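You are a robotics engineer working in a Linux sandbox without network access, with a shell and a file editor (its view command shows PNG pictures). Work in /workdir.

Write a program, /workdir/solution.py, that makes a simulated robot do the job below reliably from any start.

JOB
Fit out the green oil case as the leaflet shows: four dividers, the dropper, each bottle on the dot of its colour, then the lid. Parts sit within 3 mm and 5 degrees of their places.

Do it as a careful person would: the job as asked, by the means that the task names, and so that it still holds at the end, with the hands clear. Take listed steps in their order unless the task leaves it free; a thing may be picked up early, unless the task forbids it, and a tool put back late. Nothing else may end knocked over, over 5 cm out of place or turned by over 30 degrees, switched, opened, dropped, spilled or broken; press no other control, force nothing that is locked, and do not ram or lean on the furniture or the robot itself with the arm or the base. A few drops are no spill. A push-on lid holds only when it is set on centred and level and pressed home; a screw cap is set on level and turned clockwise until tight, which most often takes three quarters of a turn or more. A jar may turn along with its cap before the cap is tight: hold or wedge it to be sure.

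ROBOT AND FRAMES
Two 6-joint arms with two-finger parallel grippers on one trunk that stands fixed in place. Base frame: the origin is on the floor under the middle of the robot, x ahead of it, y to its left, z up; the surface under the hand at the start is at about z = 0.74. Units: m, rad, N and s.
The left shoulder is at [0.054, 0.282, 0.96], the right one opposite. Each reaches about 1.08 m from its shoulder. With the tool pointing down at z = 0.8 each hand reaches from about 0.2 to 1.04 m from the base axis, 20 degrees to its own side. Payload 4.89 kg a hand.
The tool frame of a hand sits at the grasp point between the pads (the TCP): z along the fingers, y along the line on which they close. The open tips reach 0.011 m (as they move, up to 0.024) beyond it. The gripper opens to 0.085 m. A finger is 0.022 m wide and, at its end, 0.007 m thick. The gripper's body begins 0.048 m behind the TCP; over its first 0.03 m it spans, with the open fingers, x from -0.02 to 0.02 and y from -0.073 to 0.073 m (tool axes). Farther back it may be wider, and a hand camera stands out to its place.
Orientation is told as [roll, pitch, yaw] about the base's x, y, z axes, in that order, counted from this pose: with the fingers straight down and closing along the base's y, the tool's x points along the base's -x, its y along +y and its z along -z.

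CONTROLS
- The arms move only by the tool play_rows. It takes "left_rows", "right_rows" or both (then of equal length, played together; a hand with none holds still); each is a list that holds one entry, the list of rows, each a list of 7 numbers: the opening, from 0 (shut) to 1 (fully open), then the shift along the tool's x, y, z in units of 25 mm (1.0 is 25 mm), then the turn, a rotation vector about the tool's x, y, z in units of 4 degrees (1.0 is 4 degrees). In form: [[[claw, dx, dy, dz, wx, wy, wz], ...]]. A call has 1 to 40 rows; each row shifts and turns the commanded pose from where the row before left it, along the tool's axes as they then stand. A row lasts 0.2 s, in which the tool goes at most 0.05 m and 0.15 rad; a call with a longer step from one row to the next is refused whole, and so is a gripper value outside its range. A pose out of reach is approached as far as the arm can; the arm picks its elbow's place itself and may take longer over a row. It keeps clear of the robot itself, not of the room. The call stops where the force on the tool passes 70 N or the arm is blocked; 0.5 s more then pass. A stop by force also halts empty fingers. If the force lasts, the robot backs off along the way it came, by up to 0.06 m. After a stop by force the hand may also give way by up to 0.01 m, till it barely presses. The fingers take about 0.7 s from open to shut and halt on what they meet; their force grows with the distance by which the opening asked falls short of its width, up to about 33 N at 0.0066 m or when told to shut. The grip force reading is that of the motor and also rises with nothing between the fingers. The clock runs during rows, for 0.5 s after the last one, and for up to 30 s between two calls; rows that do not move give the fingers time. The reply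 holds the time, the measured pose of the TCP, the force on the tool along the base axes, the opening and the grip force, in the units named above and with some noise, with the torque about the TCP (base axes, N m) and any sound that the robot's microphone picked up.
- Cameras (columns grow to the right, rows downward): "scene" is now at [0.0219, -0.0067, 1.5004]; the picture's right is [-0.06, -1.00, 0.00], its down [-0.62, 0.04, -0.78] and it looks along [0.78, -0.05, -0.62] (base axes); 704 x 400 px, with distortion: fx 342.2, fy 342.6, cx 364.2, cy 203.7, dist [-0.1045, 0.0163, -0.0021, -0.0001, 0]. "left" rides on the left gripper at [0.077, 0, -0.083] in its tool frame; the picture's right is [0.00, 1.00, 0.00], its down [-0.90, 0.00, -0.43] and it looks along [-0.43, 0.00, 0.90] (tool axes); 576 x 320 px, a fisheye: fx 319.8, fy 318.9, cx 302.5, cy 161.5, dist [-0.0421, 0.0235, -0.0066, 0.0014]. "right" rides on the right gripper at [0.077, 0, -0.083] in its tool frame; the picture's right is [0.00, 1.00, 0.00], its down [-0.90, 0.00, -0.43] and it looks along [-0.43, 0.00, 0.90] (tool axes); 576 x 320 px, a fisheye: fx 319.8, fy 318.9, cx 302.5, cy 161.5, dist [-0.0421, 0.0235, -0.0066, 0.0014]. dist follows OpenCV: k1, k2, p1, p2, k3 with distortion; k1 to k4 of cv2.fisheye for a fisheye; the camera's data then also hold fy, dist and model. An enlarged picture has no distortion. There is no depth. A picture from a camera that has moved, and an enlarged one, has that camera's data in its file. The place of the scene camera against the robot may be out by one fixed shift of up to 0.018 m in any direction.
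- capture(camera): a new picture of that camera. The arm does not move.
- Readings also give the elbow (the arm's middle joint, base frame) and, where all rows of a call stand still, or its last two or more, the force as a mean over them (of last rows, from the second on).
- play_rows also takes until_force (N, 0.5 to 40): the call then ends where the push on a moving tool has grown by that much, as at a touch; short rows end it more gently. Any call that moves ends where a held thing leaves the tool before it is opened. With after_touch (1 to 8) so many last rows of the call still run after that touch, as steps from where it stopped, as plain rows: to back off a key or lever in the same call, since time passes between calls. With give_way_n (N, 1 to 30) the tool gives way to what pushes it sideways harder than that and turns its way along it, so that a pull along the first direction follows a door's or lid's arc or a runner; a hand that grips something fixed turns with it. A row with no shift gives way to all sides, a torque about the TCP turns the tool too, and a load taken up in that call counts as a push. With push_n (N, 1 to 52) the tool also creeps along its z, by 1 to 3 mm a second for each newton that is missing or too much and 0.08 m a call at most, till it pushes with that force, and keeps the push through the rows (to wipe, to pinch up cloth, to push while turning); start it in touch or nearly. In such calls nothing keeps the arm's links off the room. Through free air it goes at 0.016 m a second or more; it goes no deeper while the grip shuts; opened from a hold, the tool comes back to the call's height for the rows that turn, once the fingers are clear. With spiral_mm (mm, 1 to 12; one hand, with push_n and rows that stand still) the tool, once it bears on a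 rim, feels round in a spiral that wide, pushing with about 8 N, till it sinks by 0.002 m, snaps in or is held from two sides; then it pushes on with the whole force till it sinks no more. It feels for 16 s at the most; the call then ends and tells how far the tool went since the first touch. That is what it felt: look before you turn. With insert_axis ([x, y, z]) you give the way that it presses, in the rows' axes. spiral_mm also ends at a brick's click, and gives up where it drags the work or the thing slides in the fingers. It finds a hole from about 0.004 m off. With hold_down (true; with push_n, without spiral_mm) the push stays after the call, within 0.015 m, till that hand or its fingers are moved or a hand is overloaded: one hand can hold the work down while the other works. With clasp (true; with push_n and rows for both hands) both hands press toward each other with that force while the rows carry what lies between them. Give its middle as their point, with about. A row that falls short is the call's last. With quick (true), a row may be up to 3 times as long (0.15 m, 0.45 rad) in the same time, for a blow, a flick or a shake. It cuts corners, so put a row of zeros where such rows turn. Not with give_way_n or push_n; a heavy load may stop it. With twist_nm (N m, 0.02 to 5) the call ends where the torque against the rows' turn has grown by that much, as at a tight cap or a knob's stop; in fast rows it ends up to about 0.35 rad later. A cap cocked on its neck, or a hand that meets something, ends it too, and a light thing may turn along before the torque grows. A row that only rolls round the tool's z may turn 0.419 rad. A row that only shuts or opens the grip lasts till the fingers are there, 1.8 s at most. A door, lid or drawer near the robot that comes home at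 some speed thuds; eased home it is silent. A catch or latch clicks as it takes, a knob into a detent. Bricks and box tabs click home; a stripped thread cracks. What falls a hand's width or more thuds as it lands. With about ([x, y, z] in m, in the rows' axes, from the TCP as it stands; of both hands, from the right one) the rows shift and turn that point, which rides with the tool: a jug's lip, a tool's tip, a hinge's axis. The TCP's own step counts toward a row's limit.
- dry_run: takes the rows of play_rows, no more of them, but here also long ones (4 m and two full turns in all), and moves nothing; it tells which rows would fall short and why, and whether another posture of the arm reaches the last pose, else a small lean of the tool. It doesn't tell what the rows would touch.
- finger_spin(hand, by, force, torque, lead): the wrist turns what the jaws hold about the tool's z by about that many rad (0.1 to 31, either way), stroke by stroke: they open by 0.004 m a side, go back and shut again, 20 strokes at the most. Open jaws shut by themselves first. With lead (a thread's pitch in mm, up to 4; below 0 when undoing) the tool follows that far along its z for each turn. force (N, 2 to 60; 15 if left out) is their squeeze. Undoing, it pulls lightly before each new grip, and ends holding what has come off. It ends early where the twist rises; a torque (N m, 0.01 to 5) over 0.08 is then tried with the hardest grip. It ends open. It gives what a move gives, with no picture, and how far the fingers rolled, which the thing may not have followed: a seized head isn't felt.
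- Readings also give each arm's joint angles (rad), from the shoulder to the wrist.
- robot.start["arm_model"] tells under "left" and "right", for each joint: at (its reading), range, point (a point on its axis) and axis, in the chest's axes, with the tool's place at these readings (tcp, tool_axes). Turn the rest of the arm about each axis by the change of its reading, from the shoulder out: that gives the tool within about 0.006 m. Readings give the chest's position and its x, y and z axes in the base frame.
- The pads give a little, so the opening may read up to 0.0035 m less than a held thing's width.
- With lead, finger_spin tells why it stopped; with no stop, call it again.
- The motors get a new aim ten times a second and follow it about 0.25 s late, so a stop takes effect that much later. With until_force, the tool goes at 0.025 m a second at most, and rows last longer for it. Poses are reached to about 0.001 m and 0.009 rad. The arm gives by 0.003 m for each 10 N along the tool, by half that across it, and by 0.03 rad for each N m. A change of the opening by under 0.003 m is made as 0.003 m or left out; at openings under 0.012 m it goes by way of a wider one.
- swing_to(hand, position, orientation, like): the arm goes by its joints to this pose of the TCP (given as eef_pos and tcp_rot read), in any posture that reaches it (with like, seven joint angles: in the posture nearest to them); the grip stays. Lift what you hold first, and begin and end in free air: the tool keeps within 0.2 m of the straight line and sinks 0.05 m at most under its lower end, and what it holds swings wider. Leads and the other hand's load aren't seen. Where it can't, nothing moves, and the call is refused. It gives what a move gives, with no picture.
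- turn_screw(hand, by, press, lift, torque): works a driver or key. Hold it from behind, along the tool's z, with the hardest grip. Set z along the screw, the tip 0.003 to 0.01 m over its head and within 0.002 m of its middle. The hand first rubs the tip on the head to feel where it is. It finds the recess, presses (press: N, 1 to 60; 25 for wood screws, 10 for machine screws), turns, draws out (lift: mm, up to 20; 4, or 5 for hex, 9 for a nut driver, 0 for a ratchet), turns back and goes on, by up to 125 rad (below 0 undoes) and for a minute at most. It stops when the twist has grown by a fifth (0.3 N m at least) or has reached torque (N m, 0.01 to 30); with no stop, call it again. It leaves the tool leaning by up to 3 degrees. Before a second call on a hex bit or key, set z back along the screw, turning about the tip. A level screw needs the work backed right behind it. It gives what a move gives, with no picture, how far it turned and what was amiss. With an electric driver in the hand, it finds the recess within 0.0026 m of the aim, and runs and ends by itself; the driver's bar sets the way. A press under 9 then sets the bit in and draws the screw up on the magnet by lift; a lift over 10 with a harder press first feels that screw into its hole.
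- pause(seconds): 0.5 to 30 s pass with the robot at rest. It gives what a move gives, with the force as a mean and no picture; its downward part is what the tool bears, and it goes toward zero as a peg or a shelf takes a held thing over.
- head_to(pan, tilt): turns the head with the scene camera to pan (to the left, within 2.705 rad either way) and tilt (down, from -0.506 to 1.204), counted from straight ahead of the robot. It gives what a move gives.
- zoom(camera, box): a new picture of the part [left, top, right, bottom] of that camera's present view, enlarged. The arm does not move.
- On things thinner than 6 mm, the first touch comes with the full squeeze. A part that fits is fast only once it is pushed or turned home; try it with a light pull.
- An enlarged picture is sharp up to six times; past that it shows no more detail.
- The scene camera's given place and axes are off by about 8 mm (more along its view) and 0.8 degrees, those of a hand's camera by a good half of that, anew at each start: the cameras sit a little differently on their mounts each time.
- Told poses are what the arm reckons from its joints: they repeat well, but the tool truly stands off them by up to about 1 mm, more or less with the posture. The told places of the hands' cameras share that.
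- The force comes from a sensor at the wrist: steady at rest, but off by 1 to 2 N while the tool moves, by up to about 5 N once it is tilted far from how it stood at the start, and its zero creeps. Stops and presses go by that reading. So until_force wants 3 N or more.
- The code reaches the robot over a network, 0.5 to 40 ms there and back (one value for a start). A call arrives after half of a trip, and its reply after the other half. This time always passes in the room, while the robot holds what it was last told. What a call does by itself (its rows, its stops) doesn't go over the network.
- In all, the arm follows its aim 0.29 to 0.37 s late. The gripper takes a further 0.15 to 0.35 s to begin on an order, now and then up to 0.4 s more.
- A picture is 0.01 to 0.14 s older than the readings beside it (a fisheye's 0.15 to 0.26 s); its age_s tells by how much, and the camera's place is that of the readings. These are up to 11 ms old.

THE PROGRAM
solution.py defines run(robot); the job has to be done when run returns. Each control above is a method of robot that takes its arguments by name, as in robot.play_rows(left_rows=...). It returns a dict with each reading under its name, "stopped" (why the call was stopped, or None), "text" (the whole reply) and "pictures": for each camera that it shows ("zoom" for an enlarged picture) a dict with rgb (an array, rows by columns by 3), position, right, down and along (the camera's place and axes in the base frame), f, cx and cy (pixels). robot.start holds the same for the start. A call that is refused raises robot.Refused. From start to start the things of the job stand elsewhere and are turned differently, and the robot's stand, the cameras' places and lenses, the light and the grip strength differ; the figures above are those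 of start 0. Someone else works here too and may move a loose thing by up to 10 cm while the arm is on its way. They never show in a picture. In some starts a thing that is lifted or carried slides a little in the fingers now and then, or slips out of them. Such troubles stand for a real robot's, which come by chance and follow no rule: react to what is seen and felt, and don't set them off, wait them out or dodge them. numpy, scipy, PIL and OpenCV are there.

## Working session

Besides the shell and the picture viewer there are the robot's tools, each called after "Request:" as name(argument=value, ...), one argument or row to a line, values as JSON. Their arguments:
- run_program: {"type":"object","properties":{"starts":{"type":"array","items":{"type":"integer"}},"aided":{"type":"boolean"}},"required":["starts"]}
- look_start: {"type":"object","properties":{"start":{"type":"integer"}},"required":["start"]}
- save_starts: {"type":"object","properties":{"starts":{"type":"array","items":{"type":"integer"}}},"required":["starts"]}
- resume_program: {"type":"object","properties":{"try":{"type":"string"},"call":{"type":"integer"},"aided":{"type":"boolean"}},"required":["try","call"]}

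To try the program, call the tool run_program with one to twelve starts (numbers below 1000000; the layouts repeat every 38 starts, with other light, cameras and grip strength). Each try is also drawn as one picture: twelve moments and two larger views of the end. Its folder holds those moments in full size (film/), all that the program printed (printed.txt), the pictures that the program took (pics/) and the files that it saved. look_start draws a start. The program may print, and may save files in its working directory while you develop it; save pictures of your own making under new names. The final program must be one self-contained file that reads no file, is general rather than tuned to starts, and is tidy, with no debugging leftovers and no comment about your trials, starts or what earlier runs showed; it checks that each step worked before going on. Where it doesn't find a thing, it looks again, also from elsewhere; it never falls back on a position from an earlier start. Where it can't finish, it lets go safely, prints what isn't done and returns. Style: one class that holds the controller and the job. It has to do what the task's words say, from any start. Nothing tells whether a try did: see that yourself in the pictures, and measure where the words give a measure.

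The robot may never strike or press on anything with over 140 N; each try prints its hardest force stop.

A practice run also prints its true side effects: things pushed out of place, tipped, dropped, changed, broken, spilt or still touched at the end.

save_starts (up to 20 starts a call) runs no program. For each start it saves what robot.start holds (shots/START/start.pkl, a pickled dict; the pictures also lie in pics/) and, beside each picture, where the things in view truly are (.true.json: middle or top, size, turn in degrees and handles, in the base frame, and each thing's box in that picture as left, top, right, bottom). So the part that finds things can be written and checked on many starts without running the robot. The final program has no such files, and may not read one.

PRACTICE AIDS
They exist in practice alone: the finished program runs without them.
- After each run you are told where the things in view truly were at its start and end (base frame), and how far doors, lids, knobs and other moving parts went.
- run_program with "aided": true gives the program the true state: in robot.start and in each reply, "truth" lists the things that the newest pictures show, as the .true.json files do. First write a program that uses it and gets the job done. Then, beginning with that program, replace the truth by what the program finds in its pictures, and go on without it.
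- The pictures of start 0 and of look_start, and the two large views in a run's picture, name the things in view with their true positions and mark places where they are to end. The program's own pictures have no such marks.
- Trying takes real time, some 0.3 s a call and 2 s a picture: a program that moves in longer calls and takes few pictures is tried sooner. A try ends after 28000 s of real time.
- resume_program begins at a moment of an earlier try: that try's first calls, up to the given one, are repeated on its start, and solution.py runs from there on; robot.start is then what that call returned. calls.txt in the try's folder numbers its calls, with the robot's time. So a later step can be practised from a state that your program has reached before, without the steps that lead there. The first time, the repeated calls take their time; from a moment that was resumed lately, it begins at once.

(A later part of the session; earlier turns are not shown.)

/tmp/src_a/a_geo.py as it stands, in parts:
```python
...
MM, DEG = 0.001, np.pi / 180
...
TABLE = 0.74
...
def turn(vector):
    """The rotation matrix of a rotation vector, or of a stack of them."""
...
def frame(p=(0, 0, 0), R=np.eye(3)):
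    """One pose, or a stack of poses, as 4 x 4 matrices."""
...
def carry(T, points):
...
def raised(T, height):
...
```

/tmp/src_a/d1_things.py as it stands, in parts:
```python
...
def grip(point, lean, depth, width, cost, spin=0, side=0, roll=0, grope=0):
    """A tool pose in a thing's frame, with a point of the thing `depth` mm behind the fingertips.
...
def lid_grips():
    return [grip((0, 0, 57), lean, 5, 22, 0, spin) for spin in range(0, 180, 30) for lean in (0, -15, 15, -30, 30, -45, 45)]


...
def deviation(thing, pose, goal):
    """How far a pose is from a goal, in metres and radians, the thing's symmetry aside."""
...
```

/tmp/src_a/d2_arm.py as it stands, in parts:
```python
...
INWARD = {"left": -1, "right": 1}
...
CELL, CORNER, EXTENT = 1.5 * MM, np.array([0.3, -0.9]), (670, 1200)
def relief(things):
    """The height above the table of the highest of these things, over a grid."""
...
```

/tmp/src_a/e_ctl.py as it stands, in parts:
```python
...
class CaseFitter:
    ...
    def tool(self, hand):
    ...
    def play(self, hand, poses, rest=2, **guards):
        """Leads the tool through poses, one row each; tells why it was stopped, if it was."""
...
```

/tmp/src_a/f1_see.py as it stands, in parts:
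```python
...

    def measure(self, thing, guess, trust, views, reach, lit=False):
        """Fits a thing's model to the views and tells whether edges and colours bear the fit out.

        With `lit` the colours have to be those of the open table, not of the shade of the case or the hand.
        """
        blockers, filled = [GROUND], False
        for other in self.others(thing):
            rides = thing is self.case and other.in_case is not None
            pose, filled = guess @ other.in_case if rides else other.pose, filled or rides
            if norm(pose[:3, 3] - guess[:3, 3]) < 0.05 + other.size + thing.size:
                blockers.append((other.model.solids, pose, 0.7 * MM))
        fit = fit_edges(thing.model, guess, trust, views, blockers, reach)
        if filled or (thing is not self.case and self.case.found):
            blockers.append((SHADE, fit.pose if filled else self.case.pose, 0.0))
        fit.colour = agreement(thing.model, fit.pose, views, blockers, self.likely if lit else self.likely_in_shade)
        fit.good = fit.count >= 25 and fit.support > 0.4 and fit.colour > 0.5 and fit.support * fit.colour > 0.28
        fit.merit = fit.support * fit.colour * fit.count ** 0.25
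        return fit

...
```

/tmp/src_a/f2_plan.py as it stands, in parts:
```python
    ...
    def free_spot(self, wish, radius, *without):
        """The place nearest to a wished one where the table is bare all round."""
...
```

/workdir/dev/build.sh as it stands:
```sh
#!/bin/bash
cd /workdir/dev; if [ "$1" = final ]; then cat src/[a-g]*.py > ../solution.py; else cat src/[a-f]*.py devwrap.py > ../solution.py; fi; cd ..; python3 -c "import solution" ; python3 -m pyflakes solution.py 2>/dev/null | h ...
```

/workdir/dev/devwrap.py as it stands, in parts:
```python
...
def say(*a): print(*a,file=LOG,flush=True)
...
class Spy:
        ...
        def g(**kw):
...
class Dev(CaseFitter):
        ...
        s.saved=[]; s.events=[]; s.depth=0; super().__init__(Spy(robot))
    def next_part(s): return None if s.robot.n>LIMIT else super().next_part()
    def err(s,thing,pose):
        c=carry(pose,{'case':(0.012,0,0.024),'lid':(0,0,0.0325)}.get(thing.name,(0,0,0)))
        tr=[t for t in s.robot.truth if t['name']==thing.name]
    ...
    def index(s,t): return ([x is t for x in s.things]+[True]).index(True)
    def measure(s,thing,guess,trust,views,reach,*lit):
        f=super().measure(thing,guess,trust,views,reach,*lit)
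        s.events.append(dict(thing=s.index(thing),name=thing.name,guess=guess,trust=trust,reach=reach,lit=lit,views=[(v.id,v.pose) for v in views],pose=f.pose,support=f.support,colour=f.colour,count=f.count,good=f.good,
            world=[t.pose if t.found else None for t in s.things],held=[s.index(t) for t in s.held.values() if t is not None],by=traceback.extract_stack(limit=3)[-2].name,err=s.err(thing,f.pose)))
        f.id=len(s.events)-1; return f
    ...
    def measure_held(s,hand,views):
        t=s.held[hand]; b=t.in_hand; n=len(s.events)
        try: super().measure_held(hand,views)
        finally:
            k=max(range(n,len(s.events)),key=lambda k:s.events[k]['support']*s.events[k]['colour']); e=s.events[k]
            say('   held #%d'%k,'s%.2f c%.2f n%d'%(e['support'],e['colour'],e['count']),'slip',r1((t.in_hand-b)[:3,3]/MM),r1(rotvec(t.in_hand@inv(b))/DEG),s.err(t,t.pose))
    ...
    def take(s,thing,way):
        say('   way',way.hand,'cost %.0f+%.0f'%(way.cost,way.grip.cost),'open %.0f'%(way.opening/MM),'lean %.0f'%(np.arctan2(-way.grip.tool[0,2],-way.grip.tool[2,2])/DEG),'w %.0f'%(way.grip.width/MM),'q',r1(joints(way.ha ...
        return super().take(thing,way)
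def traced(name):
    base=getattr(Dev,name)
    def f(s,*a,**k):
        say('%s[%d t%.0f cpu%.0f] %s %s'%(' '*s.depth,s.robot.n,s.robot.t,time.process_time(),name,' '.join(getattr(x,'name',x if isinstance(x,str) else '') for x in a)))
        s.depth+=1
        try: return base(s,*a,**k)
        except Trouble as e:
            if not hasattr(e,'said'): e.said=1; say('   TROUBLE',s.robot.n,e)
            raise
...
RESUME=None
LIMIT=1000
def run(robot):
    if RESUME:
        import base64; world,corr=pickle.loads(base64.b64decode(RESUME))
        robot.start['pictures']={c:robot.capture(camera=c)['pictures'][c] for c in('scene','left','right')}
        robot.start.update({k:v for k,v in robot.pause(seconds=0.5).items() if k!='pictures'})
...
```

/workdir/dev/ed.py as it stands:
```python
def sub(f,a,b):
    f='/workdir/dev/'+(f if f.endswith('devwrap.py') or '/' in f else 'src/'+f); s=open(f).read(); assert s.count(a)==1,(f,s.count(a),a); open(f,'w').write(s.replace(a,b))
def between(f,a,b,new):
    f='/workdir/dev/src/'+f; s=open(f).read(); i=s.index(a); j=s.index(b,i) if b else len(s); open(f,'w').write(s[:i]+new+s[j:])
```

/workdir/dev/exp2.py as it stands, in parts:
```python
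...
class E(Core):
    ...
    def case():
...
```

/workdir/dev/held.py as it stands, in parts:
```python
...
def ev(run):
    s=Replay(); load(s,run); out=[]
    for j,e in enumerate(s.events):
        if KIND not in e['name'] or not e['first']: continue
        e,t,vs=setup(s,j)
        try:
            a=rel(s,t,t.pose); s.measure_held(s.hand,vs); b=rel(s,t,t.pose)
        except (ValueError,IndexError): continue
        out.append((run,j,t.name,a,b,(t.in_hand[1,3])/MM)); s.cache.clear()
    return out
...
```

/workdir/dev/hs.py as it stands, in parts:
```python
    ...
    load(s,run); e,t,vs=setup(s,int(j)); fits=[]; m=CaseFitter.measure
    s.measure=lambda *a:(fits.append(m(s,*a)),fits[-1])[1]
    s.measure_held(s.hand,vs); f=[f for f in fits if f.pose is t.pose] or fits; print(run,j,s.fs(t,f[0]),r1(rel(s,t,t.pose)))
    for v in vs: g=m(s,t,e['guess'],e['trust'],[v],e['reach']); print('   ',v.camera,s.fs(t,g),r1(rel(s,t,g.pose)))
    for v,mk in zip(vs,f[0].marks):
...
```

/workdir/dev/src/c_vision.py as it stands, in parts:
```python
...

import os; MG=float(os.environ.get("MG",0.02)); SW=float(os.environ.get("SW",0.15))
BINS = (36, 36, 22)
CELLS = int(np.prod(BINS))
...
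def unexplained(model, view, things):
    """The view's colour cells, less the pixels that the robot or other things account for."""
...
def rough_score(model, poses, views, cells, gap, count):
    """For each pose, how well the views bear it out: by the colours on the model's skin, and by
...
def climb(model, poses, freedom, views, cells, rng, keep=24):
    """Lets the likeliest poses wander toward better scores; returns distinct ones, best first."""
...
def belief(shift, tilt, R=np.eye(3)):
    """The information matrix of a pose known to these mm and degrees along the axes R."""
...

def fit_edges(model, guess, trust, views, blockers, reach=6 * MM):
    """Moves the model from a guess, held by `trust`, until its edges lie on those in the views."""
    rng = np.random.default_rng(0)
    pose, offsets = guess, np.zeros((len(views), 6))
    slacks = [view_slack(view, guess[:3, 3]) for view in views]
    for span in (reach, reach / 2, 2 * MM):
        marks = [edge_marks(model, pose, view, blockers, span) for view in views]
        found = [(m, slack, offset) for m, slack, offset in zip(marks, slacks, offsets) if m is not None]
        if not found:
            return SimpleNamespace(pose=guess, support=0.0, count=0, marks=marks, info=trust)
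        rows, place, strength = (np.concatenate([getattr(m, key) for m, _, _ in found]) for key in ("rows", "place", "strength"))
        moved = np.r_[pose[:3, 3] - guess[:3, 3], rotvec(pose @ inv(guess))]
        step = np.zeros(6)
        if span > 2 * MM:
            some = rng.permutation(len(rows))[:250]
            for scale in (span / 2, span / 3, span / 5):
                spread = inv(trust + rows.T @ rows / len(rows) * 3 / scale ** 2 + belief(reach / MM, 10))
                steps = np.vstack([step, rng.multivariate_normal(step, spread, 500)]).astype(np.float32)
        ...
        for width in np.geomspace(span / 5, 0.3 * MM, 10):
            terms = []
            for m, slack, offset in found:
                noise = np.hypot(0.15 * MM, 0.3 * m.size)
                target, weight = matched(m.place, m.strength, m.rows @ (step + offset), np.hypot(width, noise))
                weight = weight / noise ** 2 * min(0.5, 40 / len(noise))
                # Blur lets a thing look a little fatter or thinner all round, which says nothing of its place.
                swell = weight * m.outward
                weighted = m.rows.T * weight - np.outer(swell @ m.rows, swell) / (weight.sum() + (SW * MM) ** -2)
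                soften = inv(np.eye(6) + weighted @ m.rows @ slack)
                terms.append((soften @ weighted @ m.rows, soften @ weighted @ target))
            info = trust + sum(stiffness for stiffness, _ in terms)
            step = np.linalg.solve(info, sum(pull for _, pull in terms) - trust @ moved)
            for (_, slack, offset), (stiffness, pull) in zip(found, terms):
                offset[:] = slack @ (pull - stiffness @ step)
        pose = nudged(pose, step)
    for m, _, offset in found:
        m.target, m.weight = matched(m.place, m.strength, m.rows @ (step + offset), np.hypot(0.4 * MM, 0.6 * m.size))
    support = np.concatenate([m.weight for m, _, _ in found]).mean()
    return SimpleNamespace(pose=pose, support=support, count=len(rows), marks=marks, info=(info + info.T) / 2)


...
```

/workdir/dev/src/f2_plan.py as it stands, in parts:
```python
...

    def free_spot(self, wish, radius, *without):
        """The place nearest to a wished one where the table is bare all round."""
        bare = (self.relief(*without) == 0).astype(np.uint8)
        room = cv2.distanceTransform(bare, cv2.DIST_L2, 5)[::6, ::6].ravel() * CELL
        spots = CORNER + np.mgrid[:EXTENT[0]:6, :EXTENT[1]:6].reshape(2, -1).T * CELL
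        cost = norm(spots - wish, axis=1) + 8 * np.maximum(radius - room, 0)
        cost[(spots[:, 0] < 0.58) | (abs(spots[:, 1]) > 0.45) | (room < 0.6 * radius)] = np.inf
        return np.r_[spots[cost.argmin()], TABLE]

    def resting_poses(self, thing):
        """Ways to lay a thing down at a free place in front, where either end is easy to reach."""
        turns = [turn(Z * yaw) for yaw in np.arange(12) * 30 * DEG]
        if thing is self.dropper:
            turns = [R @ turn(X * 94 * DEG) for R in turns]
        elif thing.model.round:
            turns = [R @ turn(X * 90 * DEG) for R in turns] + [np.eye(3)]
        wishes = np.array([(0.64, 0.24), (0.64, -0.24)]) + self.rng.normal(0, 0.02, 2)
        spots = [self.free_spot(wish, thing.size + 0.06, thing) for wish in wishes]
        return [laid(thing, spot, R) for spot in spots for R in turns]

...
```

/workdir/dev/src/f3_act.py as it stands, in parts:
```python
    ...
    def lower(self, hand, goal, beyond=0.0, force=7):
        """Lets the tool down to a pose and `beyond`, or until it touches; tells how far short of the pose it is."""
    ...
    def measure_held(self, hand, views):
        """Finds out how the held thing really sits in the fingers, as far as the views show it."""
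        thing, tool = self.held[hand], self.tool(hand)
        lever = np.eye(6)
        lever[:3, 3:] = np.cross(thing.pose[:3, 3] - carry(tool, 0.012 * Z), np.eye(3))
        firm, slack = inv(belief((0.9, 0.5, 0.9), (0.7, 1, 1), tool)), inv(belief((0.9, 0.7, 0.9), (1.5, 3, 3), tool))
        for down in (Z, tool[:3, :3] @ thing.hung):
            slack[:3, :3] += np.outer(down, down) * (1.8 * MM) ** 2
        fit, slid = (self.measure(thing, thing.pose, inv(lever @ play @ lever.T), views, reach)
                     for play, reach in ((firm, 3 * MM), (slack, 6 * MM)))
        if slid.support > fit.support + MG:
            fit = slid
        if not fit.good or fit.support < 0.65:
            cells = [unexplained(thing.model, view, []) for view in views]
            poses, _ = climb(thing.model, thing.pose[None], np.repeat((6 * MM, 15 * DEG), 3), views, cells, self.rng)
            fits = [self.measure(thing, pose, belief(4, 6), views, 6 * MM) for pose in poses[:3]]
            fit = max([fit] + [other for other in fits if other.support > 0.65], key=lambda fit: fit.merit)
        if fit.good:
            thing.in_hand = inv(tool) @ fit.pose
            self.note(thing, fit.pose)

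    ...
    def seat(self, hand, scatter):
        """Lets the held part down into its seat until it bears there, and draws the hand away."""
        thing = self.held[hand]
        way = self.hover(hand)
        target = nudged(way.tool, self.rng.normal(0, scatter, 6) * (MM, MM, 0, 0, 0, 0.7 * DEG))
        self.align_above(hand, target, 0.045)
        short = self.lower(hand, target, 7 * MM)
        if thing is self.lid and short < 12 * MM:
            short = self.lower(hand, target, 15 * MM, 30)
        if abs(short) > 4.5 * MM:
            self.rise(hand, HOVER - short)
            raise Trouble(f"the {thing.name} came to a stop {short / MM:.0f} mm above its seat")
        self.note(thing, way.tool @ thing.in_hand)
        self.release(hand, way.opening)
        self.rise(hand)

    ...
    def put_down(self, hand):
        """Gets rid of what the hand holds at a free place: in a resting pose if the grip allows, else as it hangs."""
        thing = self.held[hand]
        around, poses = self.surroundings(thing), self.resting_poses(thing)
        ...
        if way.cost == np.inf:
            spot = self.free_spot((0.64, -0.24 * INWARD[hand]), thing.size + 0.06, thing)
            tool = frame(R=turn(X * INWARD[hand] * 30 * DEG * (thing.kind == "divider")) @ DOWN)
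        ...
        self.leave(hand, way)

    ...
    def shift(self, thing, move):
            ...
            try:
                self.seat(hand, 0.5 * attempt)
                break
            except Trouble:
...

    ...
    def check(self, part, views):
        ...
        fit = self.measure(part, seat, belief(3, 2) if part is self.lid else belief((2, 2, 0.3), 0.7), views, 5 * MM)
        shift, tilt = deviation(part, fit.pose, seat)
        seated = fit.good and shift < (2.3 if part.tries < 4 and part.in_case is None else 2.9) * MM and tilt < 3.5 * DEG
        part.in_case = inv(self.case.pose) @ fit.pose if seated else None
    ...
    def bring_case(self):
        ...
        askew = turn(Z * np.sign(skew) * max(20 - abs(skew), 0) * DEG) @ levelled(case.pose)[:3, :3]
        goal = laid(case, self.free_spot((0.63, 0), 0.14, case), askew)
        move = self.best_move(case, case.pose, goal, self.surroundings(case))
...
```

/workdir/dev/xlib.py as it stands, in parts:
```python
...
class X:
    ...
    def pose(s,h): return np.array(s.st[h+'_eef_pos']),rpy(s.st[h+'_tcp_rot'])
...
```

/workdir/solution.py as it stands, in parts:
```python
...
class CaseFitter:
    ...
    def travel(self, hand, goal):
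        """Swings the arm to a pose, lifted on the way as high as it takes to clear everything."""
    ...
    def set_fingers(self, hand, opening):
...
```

```bash
cd /workdir/dev; cat > /tmp/e.py <<'E'
from ed import *
between('f3_act.py','        lever = np.eye(6)','        if not fit.good or fit.support < 0.65','''        play = inv(belief((0.9, 0.9, 0.9), (1.5, 3, 3), tool))
        for down in (Z, tool[:3, :3] @ thing.hung):
            play[:3, :3] += np.outer(down, down) * (1.8 * MM) ** 2
        lever = np.eye(6)
        lever[:3, 3:] = np.cross(thing.pose[:3, 3] - carry(tool, 0.012 * Z), np.eye(3))
        trust = inv(lever @ play @ lever.T)
        starts = [self.measure(thing, thing.pose, trust, some, 6 * MM).pose for some in (views, views[:1], views[1:])]
        fit = max((self.measure(thing, thing.pose, trust, views, 2 * MM, start=start) for start in starts), key=lambda fit: fit.clarity)
''')
sub('f1_see.py','def measure(self, thing, guess, trust, views, reach, lit=False):','def measure(self, thing, guess, trust, views, reach, lit=False, start=None):')
sub('f1_see.py','fit_edges(thing.model, guess, trust, views, blockers, reach)','fit_edges(thing.model, guess, trust, views, blockers, reach, start)')
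sub('c_vision.py','blockers, reach=6 * MM):','blockers, reach, start=None):')
sub('c_vision.py','pose, offsets = guess, np','pose, offsets = guess if start is None else start, np')
sub('c_vision.py','for span in (reach, reach / 2, 2 * MM):','for span in (reach, max(reach / 2, 2 * MM), 2 * MM):')
sub('c_vision.py','support=0.0, count=0,','support=0.0, clarity=0.0, count=0,')
sub('c_vision.py','''    return SimpleNamespace(pose=pose, support=support,''','''    clarity = np.average([m.weight.mean() for m, _, _ in found], weights=[min(len(m.weight), 80) for m, _, _ in found])
    return SimpleNamespace(pose=pose, support=support, clarity=clarity,''')
E
./py /tmp/e.py;  for sw in 0.001 0.07 0.15; do echo SW $sw; for k in divider bottle dropper; do SW=$sw ./py held.py $k | tail -4; done; done
```

```text
SW 0.001
017_start42 0 pale divider prior (-0.2 -0.5 -0.0 -0.8 0.4) fit (1.3 -0.1 0.8 -0.8 1.5) y 0.1
017_start45 0 pale divider prior (1.8 0.1 1.7 -0.2 -0.7) fit (1.2 0.1 0.1 -0.2 -0.6) y -0.0
017_start45 1 pale divider prior (1.8 -0.8 -0.1 -1.0 -0.7) fit (1.3 -0.9 0.3 -0.7 -0.7) y 0.0
42 prior rms (1.11 0.88 1.32 0.46 0.47) fit rms (0.60 0.56 1.03 0.42 0.73) mean (0.09 0.02 -0.74 -0.02 0.47)
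017_start38 9 yellow bottle prior (-0.4 -1.0 -0.4 0.0 0.1) fit (-0.1 -1.4 0.3 0.0 0.5) y 0.3
017_start45 15 pink bottle prior (1.3 -0.9 0.7 0.0 -0.9) fit (1.1 -0.9 0.7 0.0 -0.4) y -0.0
017_start48 14 red bottle prior (1.5 1.2 0.2 0.0 -0.9) fit (1.3 1.1 0.1 0.0 -0.6) y 0.1
90 prior rms (0.83 1.00 1.04 0.00 2.13) fit rms (0.46 0.59 0.74 0.00 0.44) mean (0.08 0.05 -0.42 0.00 0.00)
016_start3 4 dropper prior (0.3 1.2 0.2 0.0 0.0) fit (-0.1 1.5 0.2 0.0 0.0) y -0.5
017_start45 7 dropper prior (-0.2 0.9 -2.0 0.0 0.0) fit (-0.4 1.1 -0.8 0.0 0.0) y -0.1
017_start48 4 dropper prior (-0.7 1.4 1.1 0.0 0.0) fit (-0.4 1.3 0.4 0.0 0.0) y 0.4
15 prior rms (0.63 1.04 0.65 0.00 0.00) fit rms (0.39 0.81 0.62 0.00 0.00) mean (-0.04 0.30 -0.27 0.00 0.00)
SW 0.07
016_start3 3 dark divider prior (-1.3 -1.3 -1.1 -0.1 0.4) fit (-0.7 -1.3 -1.2 -0.1 1.6) y -0.3
017_start45 0 pale divider prior (1.8 0.1 1.7 -0.2 -0.7) fit (1.1 0.1 0.1 -0.2 -0.6) y 0.0
017_start45 1 pale divider prior (1.8 -0.8 -0.1 -1.0 -0.7) fit (1.3 -0.9 0.3 -0.7 -0.7) y 0.0
42 prior rms (1.11 0.88 1.32 0.46 0.47) fit rms (0.55 0.55 1.07 0.43 0.72) mean (0.03 0.04 -0.83 0.01 0.42)
017_start38 9 yellow bottle prior (-0.4 -1.0 -0.4 0.0 0.1) fit (-0.1 -1.3 0.2 0.0 0.5) y 0.4
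017_start48 8 orange bottle prior (-0.7 0.3 4.1 0.0 -0.6) fit (0.6 1.1 -0.2 0.0 -0.1) y -0.5
017_start48 14 red bottle prior (1.5 1.2 0.2 0.0 -0.9) fit (1.3 1.1 0.0 0.0 -0.6) y 0.1
90 prior rms (0.83 1.00 1.04 0.00 2.13) fit rms (0.46 0.58 0.79 0.00 0.44) mean (0.07 0.04 -0.48 0.00 0.02)
016_start3 4 dropper prior (0.3 1.2 0.2 0.0 0.0) fit (-0.1 1.6 0.4 0.0 0.0) y -0.5
017_start45 7 dropper prior (-0.2 0.9 -2.0 0.0 0.0) fit (-0.4 1.3 -1.2 0.0 0.0) y -0.1
017_start48 4 dropper prior (-0.7 1.4 1.1 0.0 0.0) fit (-0.5 1.4 0.5 0.0 0.0) y 0.4
15 prior rms (0.63 1.04 0.65 0.00 0.00) fit rms (0.41 0.84 0.83 0.00 0.00) mean (-0.05 0.48 -0.51 0.00 0.00)
SW 0.15
016_start3 3 dark divider prior (-1.3 -1.3 -1.1 -0.1 0.4) fit (-0.7 -1.3 -1.1 -0.1 1.6) y -0.3
017_start45 0 pale divider prior (1.8 0.1 1.7 -0.2 -0.7) fit (1.1 0.1 0.1 -0.2 -0.6) y 0.0
017_start45 1 pale divider prior (1.8 -0.8 -0.1 -1.0 -0.7) fit (1.3 -0.9 0.3 -0.7 -0.7) y 0.0
42 prior rms (1.11 0.88 1.32 0.46 0.47) fit rms (0.56 0.55 1.06 0.42 0.72) mean (0.02 0.03 -0.84 0.02 0.41)
017_start38 5 teal bottle prior (1.1 -0.6 0.6 0.0 0.1) fit (0.9 -1.3 1.2 0.0 0.1) y 0.5
017_start38 9 yellow bottle prior (-0.4 -1.0 -0.4 0.0 0.1) fit (-0.3 -1.2 -0.1 0.0 0.6) y 0.4
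017_start48 14 red bottle prior (1.5 1.2 0.2 0.0 -0.9) fit (1.3 1.0 -0.0 0.0 -0.6) y 0.1
90 prior rms (0.83 1.00 1.04 0.00 2.13) fit rms (0.46 0.57 0.84 0.00 0.45) mean (0.03 0.03 -0.55 0.00 0.03)
016_start4 16 dropper prior (0.2 -0.1 0.4 0.0 0.0) fit (-0.1 1.3 -1.0 0.0 0.0) y -0.1
017_start45 7 dropper prior (-0.2 0.9 -2.0 0.0 0.0) fit (-0.5 1.5 -1.6 0.0 0.0) y -0.1
017_start48 4 dropper prior (-0.7 1.4 1.1 0.0 0.0) fit (-0.5 1.5 0.5 0.0 0.0) y 0.4
15 prior rms (0.63 1.04 0.65 0.00 0.00) fit rms (0.42 0.92 0.95 0.00 0.00) mean (-0.05 0.56 -0.61 0.00 0.00)
```

```bash
cd /workdir/dev; cat > /tmp/e.py <<'E'
from ed import *
sub('c_vision.py','import os; MG=float(os.environ.get("MG",0.02)); SW=float(os.environ.get("SW",0.15))\n','')
sub('c_vision.py','(SW * MM)','(0.07 * MM)')
between('f3_act.py','            cells = [unexplained(thing.model, view, []) for','            fits = [self.measure(thing, pose, belief(4, 6)','''            cells = [unexplained(thing.model, view, []) for view in views]
            swung = pinch @ frame(R=turn(Y * np.linspace(-45, 45, 31)[:, None] * DEG)) @ inv(pinch) @ thing.pose
            poses, _ = climb(thing.model, swung, np.repeat((6 * MM, 10 * DEG), 3), views, cells, self.rng)
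''')
sub('f3_act.py','''        lever = np.eye(6)
        lever[:3, 3:] = np.cross(thing.pose[:3, 3] - carry(tool, 0.012 * Z), np.eye(3))
''','''        pinch, lever = tool @ frame(0.016 * Z), np.eye(6)
        lever[:3, 3:] = np.cross((thing.pose - pinch)[:3, 3], np.eye(3))
''')
sub('f3_act.py','short = self.lower(hand, target, 15 * MM, 30)','short = min(short, max(self.lower(hand, target, 15 * MM, 30), 0))')
sub('f3_act.py','self.seat(hand, 0.5 * attempt)','self.seat(hand, 0.8 * np.sqrt(attempt))')
sub('f3_act.py','''        shift, tilt = deviation(part, fit.pose, seat)
''','''        fit.pose = raised(fit.pose, max(seat[2, 3] - fit.pose[2, 3], 0))
        shift, tilt = deviation(part, fit.pose, seat)
''')
sub('d1_things.py','''    return [grip((0, 0, 57), lean, 5, 22, 0, spin) for''','''    return [grip((0, 0, 57), lean, 5, 22, lean ** 2 / 25, spin) for''')
between('f2_plan.py','    def free_spot(','    def resting_poses','''    def free_spot(self, thing, wish, margin):
        """The place nearest to a wished one where the table is bare for a thing and a margin round it."""
        bare = (self.relief(thing) == 0).astype(np.uint8)
        lack = thing.size - cv2.distanceTransform(bare, cv2.DIST_L2, 5)[::6, ::6].ravel() * CELL
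        spots = CORNER + np.mgrid[:EXTENT[0]:6, :EXTENT[1]:6].reshape(2, -1).T * CELL
        cost = norm(spots - wish, axis=1) + 8 * np.maximum(lack + margin, 0) + 50 * np.maximum(lack, 0)
        cost[(abs(spots - (0.75, 0)) > (0.17, 0.45)).any(1)] = np.inf
        return np.r_[spots[cost.argmin()], TABLE]

''')
sub('f2_plan.py','self.free_spot(wish, thing.size + 0.06, thing)','self.free_spot(thing, wish, 0.06 if thing.size < 0.1 else 0.02)')
sub('f3_act.py','self.free_spot((0.64, -0.24 * INWARD[hand]), thing.size + 0.06, thing)','self.free_spot(thing, (0.64, -0.24 * INWARD[hand]), 0.05)')
sub('f3_act.py','self.free_spot((0.63, 0), 0.14, case)','self.free_spot(case, (0.63, 0), 0.035)')
sub('devwrap.py','''    def measure(s,thing,guess,trust,views,reach,*lit):
        f=super().measure(thing,guess,trust,views,reach,*lit)''','''    def measure(s,thing,guess,trust,views,reach,*lit,**k):
        f=super().measure(thing,guess,trust,views,reach,*lit,**k)''')
sub('devwrap.py',"by=traceback.extract_stack(limit=3)[-2].name,","by=[x.name for x in traceback.extract_stack(limit=5)[:-1] if x.name[0]!='<'][-1],")
sub('devwrap.py',"k=max(range(n,len(s.events)),key=lambda k:s.events[k]['support']*s.events[k]['colour']); e","k=max(range(n,len(s.events)),key=lambda k:(s.events[k]['pose'] is t.pose,s.events[k]['support'])); e")
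E
./py /tmp/e.py; for k in lid divider bottle; do ./py held.py $k | tail -3; done; cd ..; grep -h "slipped" runs/01[5-7]*/log.txt | awk '{print $4,$5}' | sort | uniq -c; grep -h -A9 'seat .*' runs/01[5-7]*/log.txt | grep -B3 -A3 'held.*' | grep -c touch; for d in runs/01[5-7]*; do awk '/install lid/{f=1} f&&/touch|way|held|check/' $d/log.txt | cut -c1-120 | head -7; done
```

```text
017_start45 17 lid prior (-0.4 8.7 0.4 -0.3 -20.7) fit (9.9 -4.2 9.8 -0.5 -0.6) y 0.8
6 prior rms (0.65 3.60 0.91 0.49 8.46) fit rms (4.07 1.75 4.09 0.51 0.46) mean (1.35 -0.45 1.11 -0.15 -0.11)
017_start45 0 pale divider prior (1.8 0.1 1.7 -0.2 -0.7) fit (1.1 0.1 0.1 -0.2 -0.6) y 0.0
017_start45 1 pale divider prior (1.8 -0.8 -0.1 -1.0 -0.7) fit (1.3 -0.9 0.3 -0.7 -0.7) y 0.0
42 prior rms (1.11 0.88 1.32 0.46 0.47) fit rms (0.59 0.54 1.07 0.42 0.70) mean (-0.01 0.04 -0.86 0.02 0.40)
017_start38 9 yellow bottle prior (-0.4 -1.0 -0.4 0.0 0.1) fit (-0.2 -1.3 0.1 0.0 0.5) y 0.4
017_start48 14 red bottle prior (1.5 1.2 0.2 0.0 -0.9) fit (1.3 1.1 0.0 0.0 -0.6) y 0.1
90 prior rms (0.83 1.00 1.04 0.00 2.13) fit rms (0.45 0.57 0.79 0.00 0.44) mean (0.06 0.04 -0.49 0.00 0.02)
      2 blue bottle
      5 case slipped
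      1 dropper slipped
      1 green bottle
      1 lid slipped
      2 pale divider
      1 purple bottle
      1 red bottle
      1 yellow bottle
90
   way left cost 3+30 open 40 lean -0 w 22 q (3 63 39 0 1 28)
   held #465 s0.84 c0.83 n396 slip (-0.1 0.4 -0.7) (-0.2 0.1 0.0) at(0.631 -0.000 0.881) err(-1.6 -0.0 -0.2) tilt 0.2/0 
   touch -0.4 (0.7 0.3 0.8)
   held #467 s0.84 c0.85 n386 slip (0.6 0.8 -3.5) (-0.6 0.3 0.0) at(0.631 0.001 0.886) err(-0.3 0.0 -1.2) tilt 1.0/1 dya
   touch -1.4 (0.0 0.4 0.4)
   check #469 lid SEATED s0.75 c0.93 n451 off (-0.3 -0.3 -0.2) 0.6deg at(0.631 0.001 0.802) err(-1.6 1.0 0.0) tilt 0.4/0
   way left cost 4+30 open 40 lean -0 w 22 q (11 62 42 4 -1 2)
   held #411 s0.85 c0.98 n382 slip (-1.0 0.2 1.4) (0.2 -0.3 -0.2) at(0.589 0.008 0.880) err(0.8 -0.3 -1.6) tilt 0.4/1 dy
   touch -0.9 (-0.7 -0.2 1.3)
   held #413 s0.85 c0.99 n380 slip (0.2 0.2 -2.9) (-0.1 0.3 -0.3) at(0.588 0.008 0.885) err(2.3 -0.2 -2.2) !! tilt 0.6/0
   touch -1.9 (0.3 -0.2 -0.1)
   held #415 s0.84 c0.99 n369 slip (0.4 -0.1 -3.0) (-0.0 0.1 -1.3) at(0.586 0.008 0.885) err(2.5 -1.1 -2.8) !! tilt 0.1/
   touch -2.3 (-0.7 -1.7 0.8)
   way left cost 7+30 open 40 lean 27 w 22 q (1 63 51 -26 3 -6)
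   held #508 s0.86 c0.80 n270 slip (-0.3 -1.5 -0.2) (0.3 0.1 -0.0) at(0.632 -0.000 0.882) err(-0.6 -0.2 -0.1) tilt 0.4/0
   touch -0.5 (0.6 0.7 -0.7)
   touch -2.1 (2.3 0.8 0.3)
   check #510 lid SEATED s0.87 c1.00 n400 off (-0.3 0.7 -1.9) 0.2deg at(0.634 -0.001 0.800) err(0.2 -1.0 -1.8) tilt 0.2/
   way left cost 13+30 open 40 lean 27 w 22 q (2 77 35 -42 19 -20)
   held #473 s0.26 c0.96 n248 slip (0.0 0.0 0.0) (-0.0 0.0 -0.0) at(0.634 -0.001 0.881) err(5.3 -7.4 0.4) !! tilt 0.3/21
   touch 2.4 (-0.9 0.5 4.9)
   check #477 lid SEATED s0.81 c0.96 n472 off (-0.4 -0.0 -0.1) 0.5deg at(0.634 -0.000 0.802) err(1.5 0.6 -0.1) tilt 0.3/
   way left cost 3+30 open 40 lean -0 w 22 q (3 61 44 3 -3 23)
   held #420 s0.89 c0.91 n375 slip (-0.3 -0.4 -0.0) (-0.3 -0.1 0.1) at(0.615 -0.012 0.884) err(-0.2 -0.4 -0.2) tilt 0.4/
   touch -0.9 (0.7 0.5 -1.4)
   check #422 lid NOT SEATED s0.84 c0.95 n396 off (-0.8 0.8 -2.1) 0.5deg at(0.615 -0.012 0.800) err(0.6 -1.1 -1.9) tilt 
   way left cost 7+30 open 40 lean -0 w 22 q (-27 38 84 1 -0 -0)
   held #443 s0.89 c0.93 n395 slip (-0.4 -0.3 -0.9) (0.2 -0.3 -0.0) at(0.615 -0.013 0.883) err(0.2 -1.0 -1.1) tilt 0.5/1
   touch -1.1 (1.0 -0.4 0.3)
```

```bash
cd /workdir/dev; sed -i 's/s.measure=lambda \*a:(fits.append(m(s,\*a))/s.measure=lambda *a,**k:(fits.append(m(s,*a,**k))/' hs.py; sed -i 's/^    for v in vs: g=m/    print([s.fs(t,f) for f in fits])\n    for v in vs: g=m/' hs.py; ./py hs.py 017_start45 17; grep -A14 'install lid' ../runs/017_start45/log.txt | cut -c1-150
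```

```text
017_start45 17 lid ok s0.80 c0.96 n212 err(-8.8 1.0 9.8) !! tilt 20.4/21 (9.9 -4.2 9.8 -0.5 -0.6)
['lid BAD s0.14 c0.70 n332 err(5.1 -6.1 1.3) !! tilt 1.6/21', 'lid BAD s0.30 c0.81 n100 err(4.8 -6.0 1.5) !! tilt 2.9/21', 'lid BAD s0.10 c0.72 n238 err(4.9 -7.9 1.3) !! tilt 1.3/21', 'lid BAD s0.14 c0.70 n333 err(5.0 -6.2 1.3) !! tilt 1.5/21', 'lid BAD s0.13 c0.73 n335 err(4.6 -6.1 1.4) !! tilt 3.1/21', 'lid BAD s0.15 c0.73 n340 err(4.1 -7.7 1.1) !! tilt 2.1/21', 'lid ok s0.47 c0.76 n289 err(-21.8 6.9 6.6) !! tilt 3.3/21', 'lid ok s0.80 c0.96 n212 err(-8.8 1.0 9.8) !! tilt 20.4/21', 'lid ok s0.43 c0.77 n255 err(-14.5 -2.5 5.6) !! tilt 25.0/21']
    left lid BAD s0.29 c0.82 n98 err(4.2 -6.9 1.2) !! tilt 1.6/21 (0.4 7.8 1.2 -1.1 -19.4)
    scene lid BAD s0.08 c0.74 n237 err(5.9 -6.3 -0.6) !! tilt 2.3/21 (-1.3 7.8 -0.6 -1.3 -18.7)
[508 t913 cpu117] install lid
 [508 t913 cpu117] inspect lid
   search lid #466 ok s0.82 c0.99 n456 at(1.078 0.396 0.773) err(2.3 1.3 0.6) tilt 0.0/0 dyaw 0.4
   track leaflet #468 ok s0.84 c1.00 n46 at(0.984 0.011 0.740)
   track rack #469 ok s0.83 c1.00 n99 at(0.831 0.311 0.740)
 [512 t922 cpu118] plan lid
   move cost 31 seat
 [512 t922 cpu118] take lid 
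   way left cost 13+30 open 40 lean 27 w 22 q (2 77 35 -42 19 -20)
   track lid #470 ok s0.85 c0.94 n162 at(1.077 0.396 0.772) err(1.3 1.0 0.1) tilt 0.1/0 dyaw 0.3
   align (0.2 -1.5 0.0) (0.1 0.0 -0.2) x2 (0.4 0.6 0.2) (0.1 0.0 -0.2)
 [521 t938 cpu119] seat left 
   track case #471 ok s0.64 c0.99 n438 at(0.634 -0.000 0.764) err(1.9 0.6 -0.0) tilt 0.1/0 dyaw 0.4
   held #473 s0.26 c0.96 n248 slip (0.0 0.0 0.0) (-0.0 0.0 -0.0) at(0.634 -0.001 0.881) err(5.3 -7.4 0.4) !! tilt 0.3/21 dyaw 0.1
   align (0.4 -0.4 0.0) (0.1 -0.1 0.2) x1 (0.5 -0.5 -0.4) (0.1 -0.1 0.2)
```

View /workdir/view/a.png

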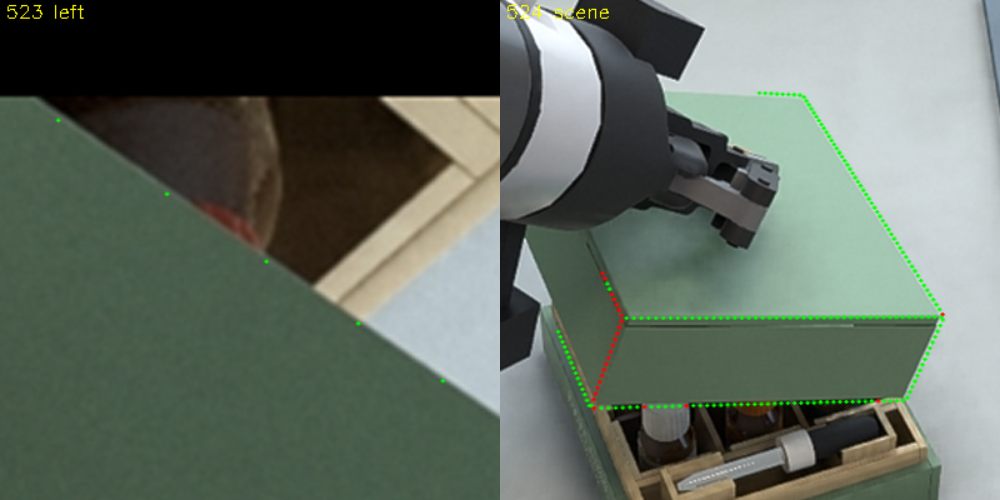

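```bash
cd /workdir/dev; sed -i "s/if KIND not in e\['name'\] or not e\['first'\]: continue/if KIND not in e['name'] or e['first']==bool(os.environ.get('LATER')): continue/" held.py; LATER=1 ./py held.py '' | tail -12; cat > /tmp/e.py <<'E'
from ed import *
between('f3_act.py','            swung = pinch @','            fit = max([fit]','''            swung = pinch @ frame(R=turn(Y * np.linspace(-45, 45, 31)[:, None] * DEG)) @ inv(pinch) @ thing.pose
            poses = np.concatenate([raised(swung, slip * MM) for slip in (-8, -4, 0, 4, 8)])
            order = np.argsort(-rough_score(thing.model, poses, views, cells, 2.5 * MM, 200))
            fits = [self.measure(thing, pose, trust, views, 6 * MM) for pose in poses[order[:4]]]
''')
E
./py /tmp/e.py; echo NEW; LATER=1 ./py held.py '' | tail -12;  ./py held.py lid; sed -n '/def measure_held/,/def hand_over/p' src/f3_act.py
```

```text
016_start4 12 dropper prior (-0.9 -6.5 -0.3 0.0 0.0) fit (-0.6 -3.0 1.2 0.0 0.0) y -0.3
016_start4 17 dropper prior (0.2 0.2 -0.5 0.0 0.0) fit (-0.1 1.2 -1.7 0.0 0.0) y -0.2
017_start38 15 lid prior (-1.0 2.2 -4.6 0.0 -0.7) fit (-1.0 1.7 -1.3 -0.3 -0.2) y 0.9
017_start40 16 lid prior (-1.8 0.6 -5.1 0.5 0.3) fit (-1.8 0.5 -2.2 0.7 0.6) y 0.4
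017_start40 17 lid prior (-2.1 1.5 -5.8 -1.0 0.0) fit (-1.3 1.3 -2.6 -0.1 0.3) y -0.2
017_start42 2 pale divider prior (2.0 0.4 1.6 -1.0 -1.7) fit (1.5 0.2 1.0 -0.8 -0.6) y 0.0
017_start45 3 dark divider prior (0.7 -3.0 1.0 1.0 0.3) fit (0.3 -3.0 1.8 1.0 0.4) y -1.4
017_start45 4 dark divider prior (-1.0 -2.5 1.0 0.0 -2.9) fit (-0.9 -2.3 1.8 0.1 -0.6) y -1.3
017_start48 9 orange bottle prior (-1.4 -0.4 0.6 0.0 0.1) fit (-1.2 -0.5 -0.7 0.0 0.4) y -0.3
019_start49 1 dark divider prior (4.0 0.6 -2.9 -0.7 -11.9) fit (-1.5 0.5 -2.9 -0.7 0.3) y 0.1
019_start49 3 dark divider prior (3.0 0.4 -1.4 -0.1 -12.9) fit (1.5 0.2 -2.6 -0.3 -1.0) y 0.1
71 prior rms (3.34 3.05 3.94 0.29 7.64) fit rms (3.04 2.63 3.74 0.23 7.16) mean (-1.03 0.91 -1.87 -0.02 2.39)
NEW
016_start4 9 dropper prior (-0.3 -6.5 -0.3 0.0 0.0) fit (0.2 -2.1 1.1 0.0 0.0) y -0.4
016_start4 12 dropper prior (-0.9 -6.5 -0.3 0.0 0.0) fit (-0.6 -3.0 1.2 0.0 0.0) y -0.3
016_start4 17 dropper prior (0.2 0.2 -0.5 0.0 0.0) fit (-0.1 1.2 -1.7 0.0 0.0) y -0.2
017_start38 15 lid prior (-1.0 2.2 -4.6 0.0 -0.7) fit (-1.0 1.7 -1.3 -0.3 -0.2) y 0.9
017_start40 16 lid prior (-1.8 0.6 -5.1 0.5 0.3) fit (-1.8 0.5 -2.2 0.7 0.6) y 0.4
017_start40 17 lid prior (-2.1 1.5 -5.8 -1.0 0.0) fit (-1.3 1.3 -2.6 -0.1 0.3) y -0.2
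017_start42 2 pale divider prior (2.0 0.4 1.6 -1.0 -1.7) fit (1.5 0.2 1.0 -0.8 -0.6) y 0.0
017_start45 3 dark divider prior (0.7 -3.0 1.0 1.0 0.3) fit (0.3 -3.0 1.8 1.0 0.4) y -1.4
017_start45 4 dark divider prior (-1.0 -2.5 1.0 0.0 -2.9) fit (-0.9 -2.3 1.8 0.1 -0.6) y -1.3
017_start48 9 orange bottle prior (-1.4 -0.4 0.6 0.0 0.1) fit (-1.2 -0.5 -0.7 0.0 0.4) y -0.3
019_start49 3 dark divider prior (3.0 0.4 -1.4 -0.1 -12.9) fit (1.5 0.2 -2.6 -0.3 -1.0) y 0.1
71 prior rms (3.34 3.05 3.94 0.29 7.64) fit rms (3.04 2.64 3.73 0.23 7.16) mean (-1.00 0.87 -1.81 -0.02 2.40)
017_start45 17 lid prior (-0.4 8.7 0.4 -0.3 -20.7) fit (1.2 -0.5 -0.7 -0.5 -0.7) y 6.5
6 prior rms (0.65 3.60 0.91 0.49 8.46) fit rms (0.70 0.43 0.84 0.53 0.48) mean (-0.09 0.15 -0.64 -0.16 -0.12)
    def measure_held(self, hand, views):
        """Finds out how the held thing really sits in the fingers, as far as the views show it."""
        thing, tool = self.held[hand], self.tool(hand)
        play = inv(belief((0.9, 0.9, 0.9), (1.5, 3, 3), tool))
        for down in (Z, tool[:3, :3] @ thing.hung):
            play[:3, :3] += np.outer(down, down) * (1.8 * MM) ** 2
        pinch, lever = tool @ frame(0.016 * Z), np.eye(6)
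        lever[:3, 3:] = np.cross((thing.pose - pinch)[:3, 3], np.eye(3))
        trust = inv(lever @ play @ lever.T)
        starts = [self.measure(thing, thing.pose, trust, some, 6 * MM).pose for some in (views, views[:1], views[1:])]
        fit = max((self.measure(thing, thing.pose, trust, views, 2 * MM, start=start) for start in starts), key=lambda fit: fit.clarity)
        if not fit.good or fit.support < 0.65:
            cells = [unexplained(thing.model, view, []) for view in views]
            swung = pinch @ frame(R=turn(Y * np.linspace(-45, 45, 31)[:, None] * DEG)) @ inv(pinch) @ thing.pose
            poses = np.concatenate([raised(swung, slip * MM) for slip in (-8, -4, 0, 4, 8)])
            order = np.argsort(-rough_score(thing.model, poses, views, cells, 2.5 * MM, 200))
            fits = [self.measure(thing, pose, trust, views, 6 * MM) for pose in poses[order[:4]]]
            fit = max([fit] + [other for other in fits if other.support > 0.65], key=lambda fit: fit.merit)
        if fit.good:
            thing.in_hand = inv(tool) @ fit.pose
            self.note(thing, fit.pose)

    def hand_over(self, giver):
```

```bash
cd /workdir/dev; cat > /tmp/e.py <<'E'
from ed import *
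sub('devwrap.py','''        return super().take(thing,way)
''','''        super().take(thing,way)
        if s.index(thing)-4 in DROP and not hasattr(thing,'dropped'):
            thing.dropped=1; hand=way.hand; g=np.random.default_rng(int(abs(s.robot.start['left_eef_pos'][0])*1e4)+s.index(thing)+SEED)
            share=g.choice([0,0.35,0.65,1.0]); T=s.tool(hand); say('   DROP',thing.name,share)
            if share:
                p=T[:3,3]+share*((carry(s.case.pose,thing.seat[:3,3])-T[:3,3])*(1,1,0)+g.normal(0,0.012,3)*(1,1,0))+0.02*Z
                s.travel(hand,frame(p,turn(Z*g.uniform(-0.3,0.3))@turn(g.normal(0,0.05,3))@T[:3,:3]))
            s.set_fingers(hand,thing.gripped+0.008); s.set_fingers(hand,0)
''')
sub('devwrap.py','''    def next_part(s): return None if s.robot.n>LIMIT else super().next_part()''','''    def next_part(s):
        p=super().next_part()
        return None if s.robot.n>LIMIT or (p is not None and s.index(p)-4>=UPTO) else p''')
sub('devwrap.py','LIMIT=1000\n','LIMIT=1000\nDROP=()\nUPTO=99\nSEED=0\n')
E
./py /tmp/e.py; cat > cfg.sh <<'E'
#!/bin/bash
# cfg.sh 'DROP=(0,1)' 'UPTO=5' : overrides in the built dev solution
for a in "$@"; do k=${a%%=*}; sed -i "s/^$k=.*/$a/" /workdir/solution.py; done; grep -E '^(LIMIT|DROP|UPTO|SEED)=' /workdir/solution.py | tr '\n' ' '
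E
chmod +x cfg.sh; ./build.sh; ./cfg.sh 'DROP=(0,1,2,3,4)' 'UPTO=5' 'LIMIT=700'
```

```text
1863 solution.py
LIMIT=700 DROP=(0,1,2,3,4) UPTO=5 SEED=0 
```

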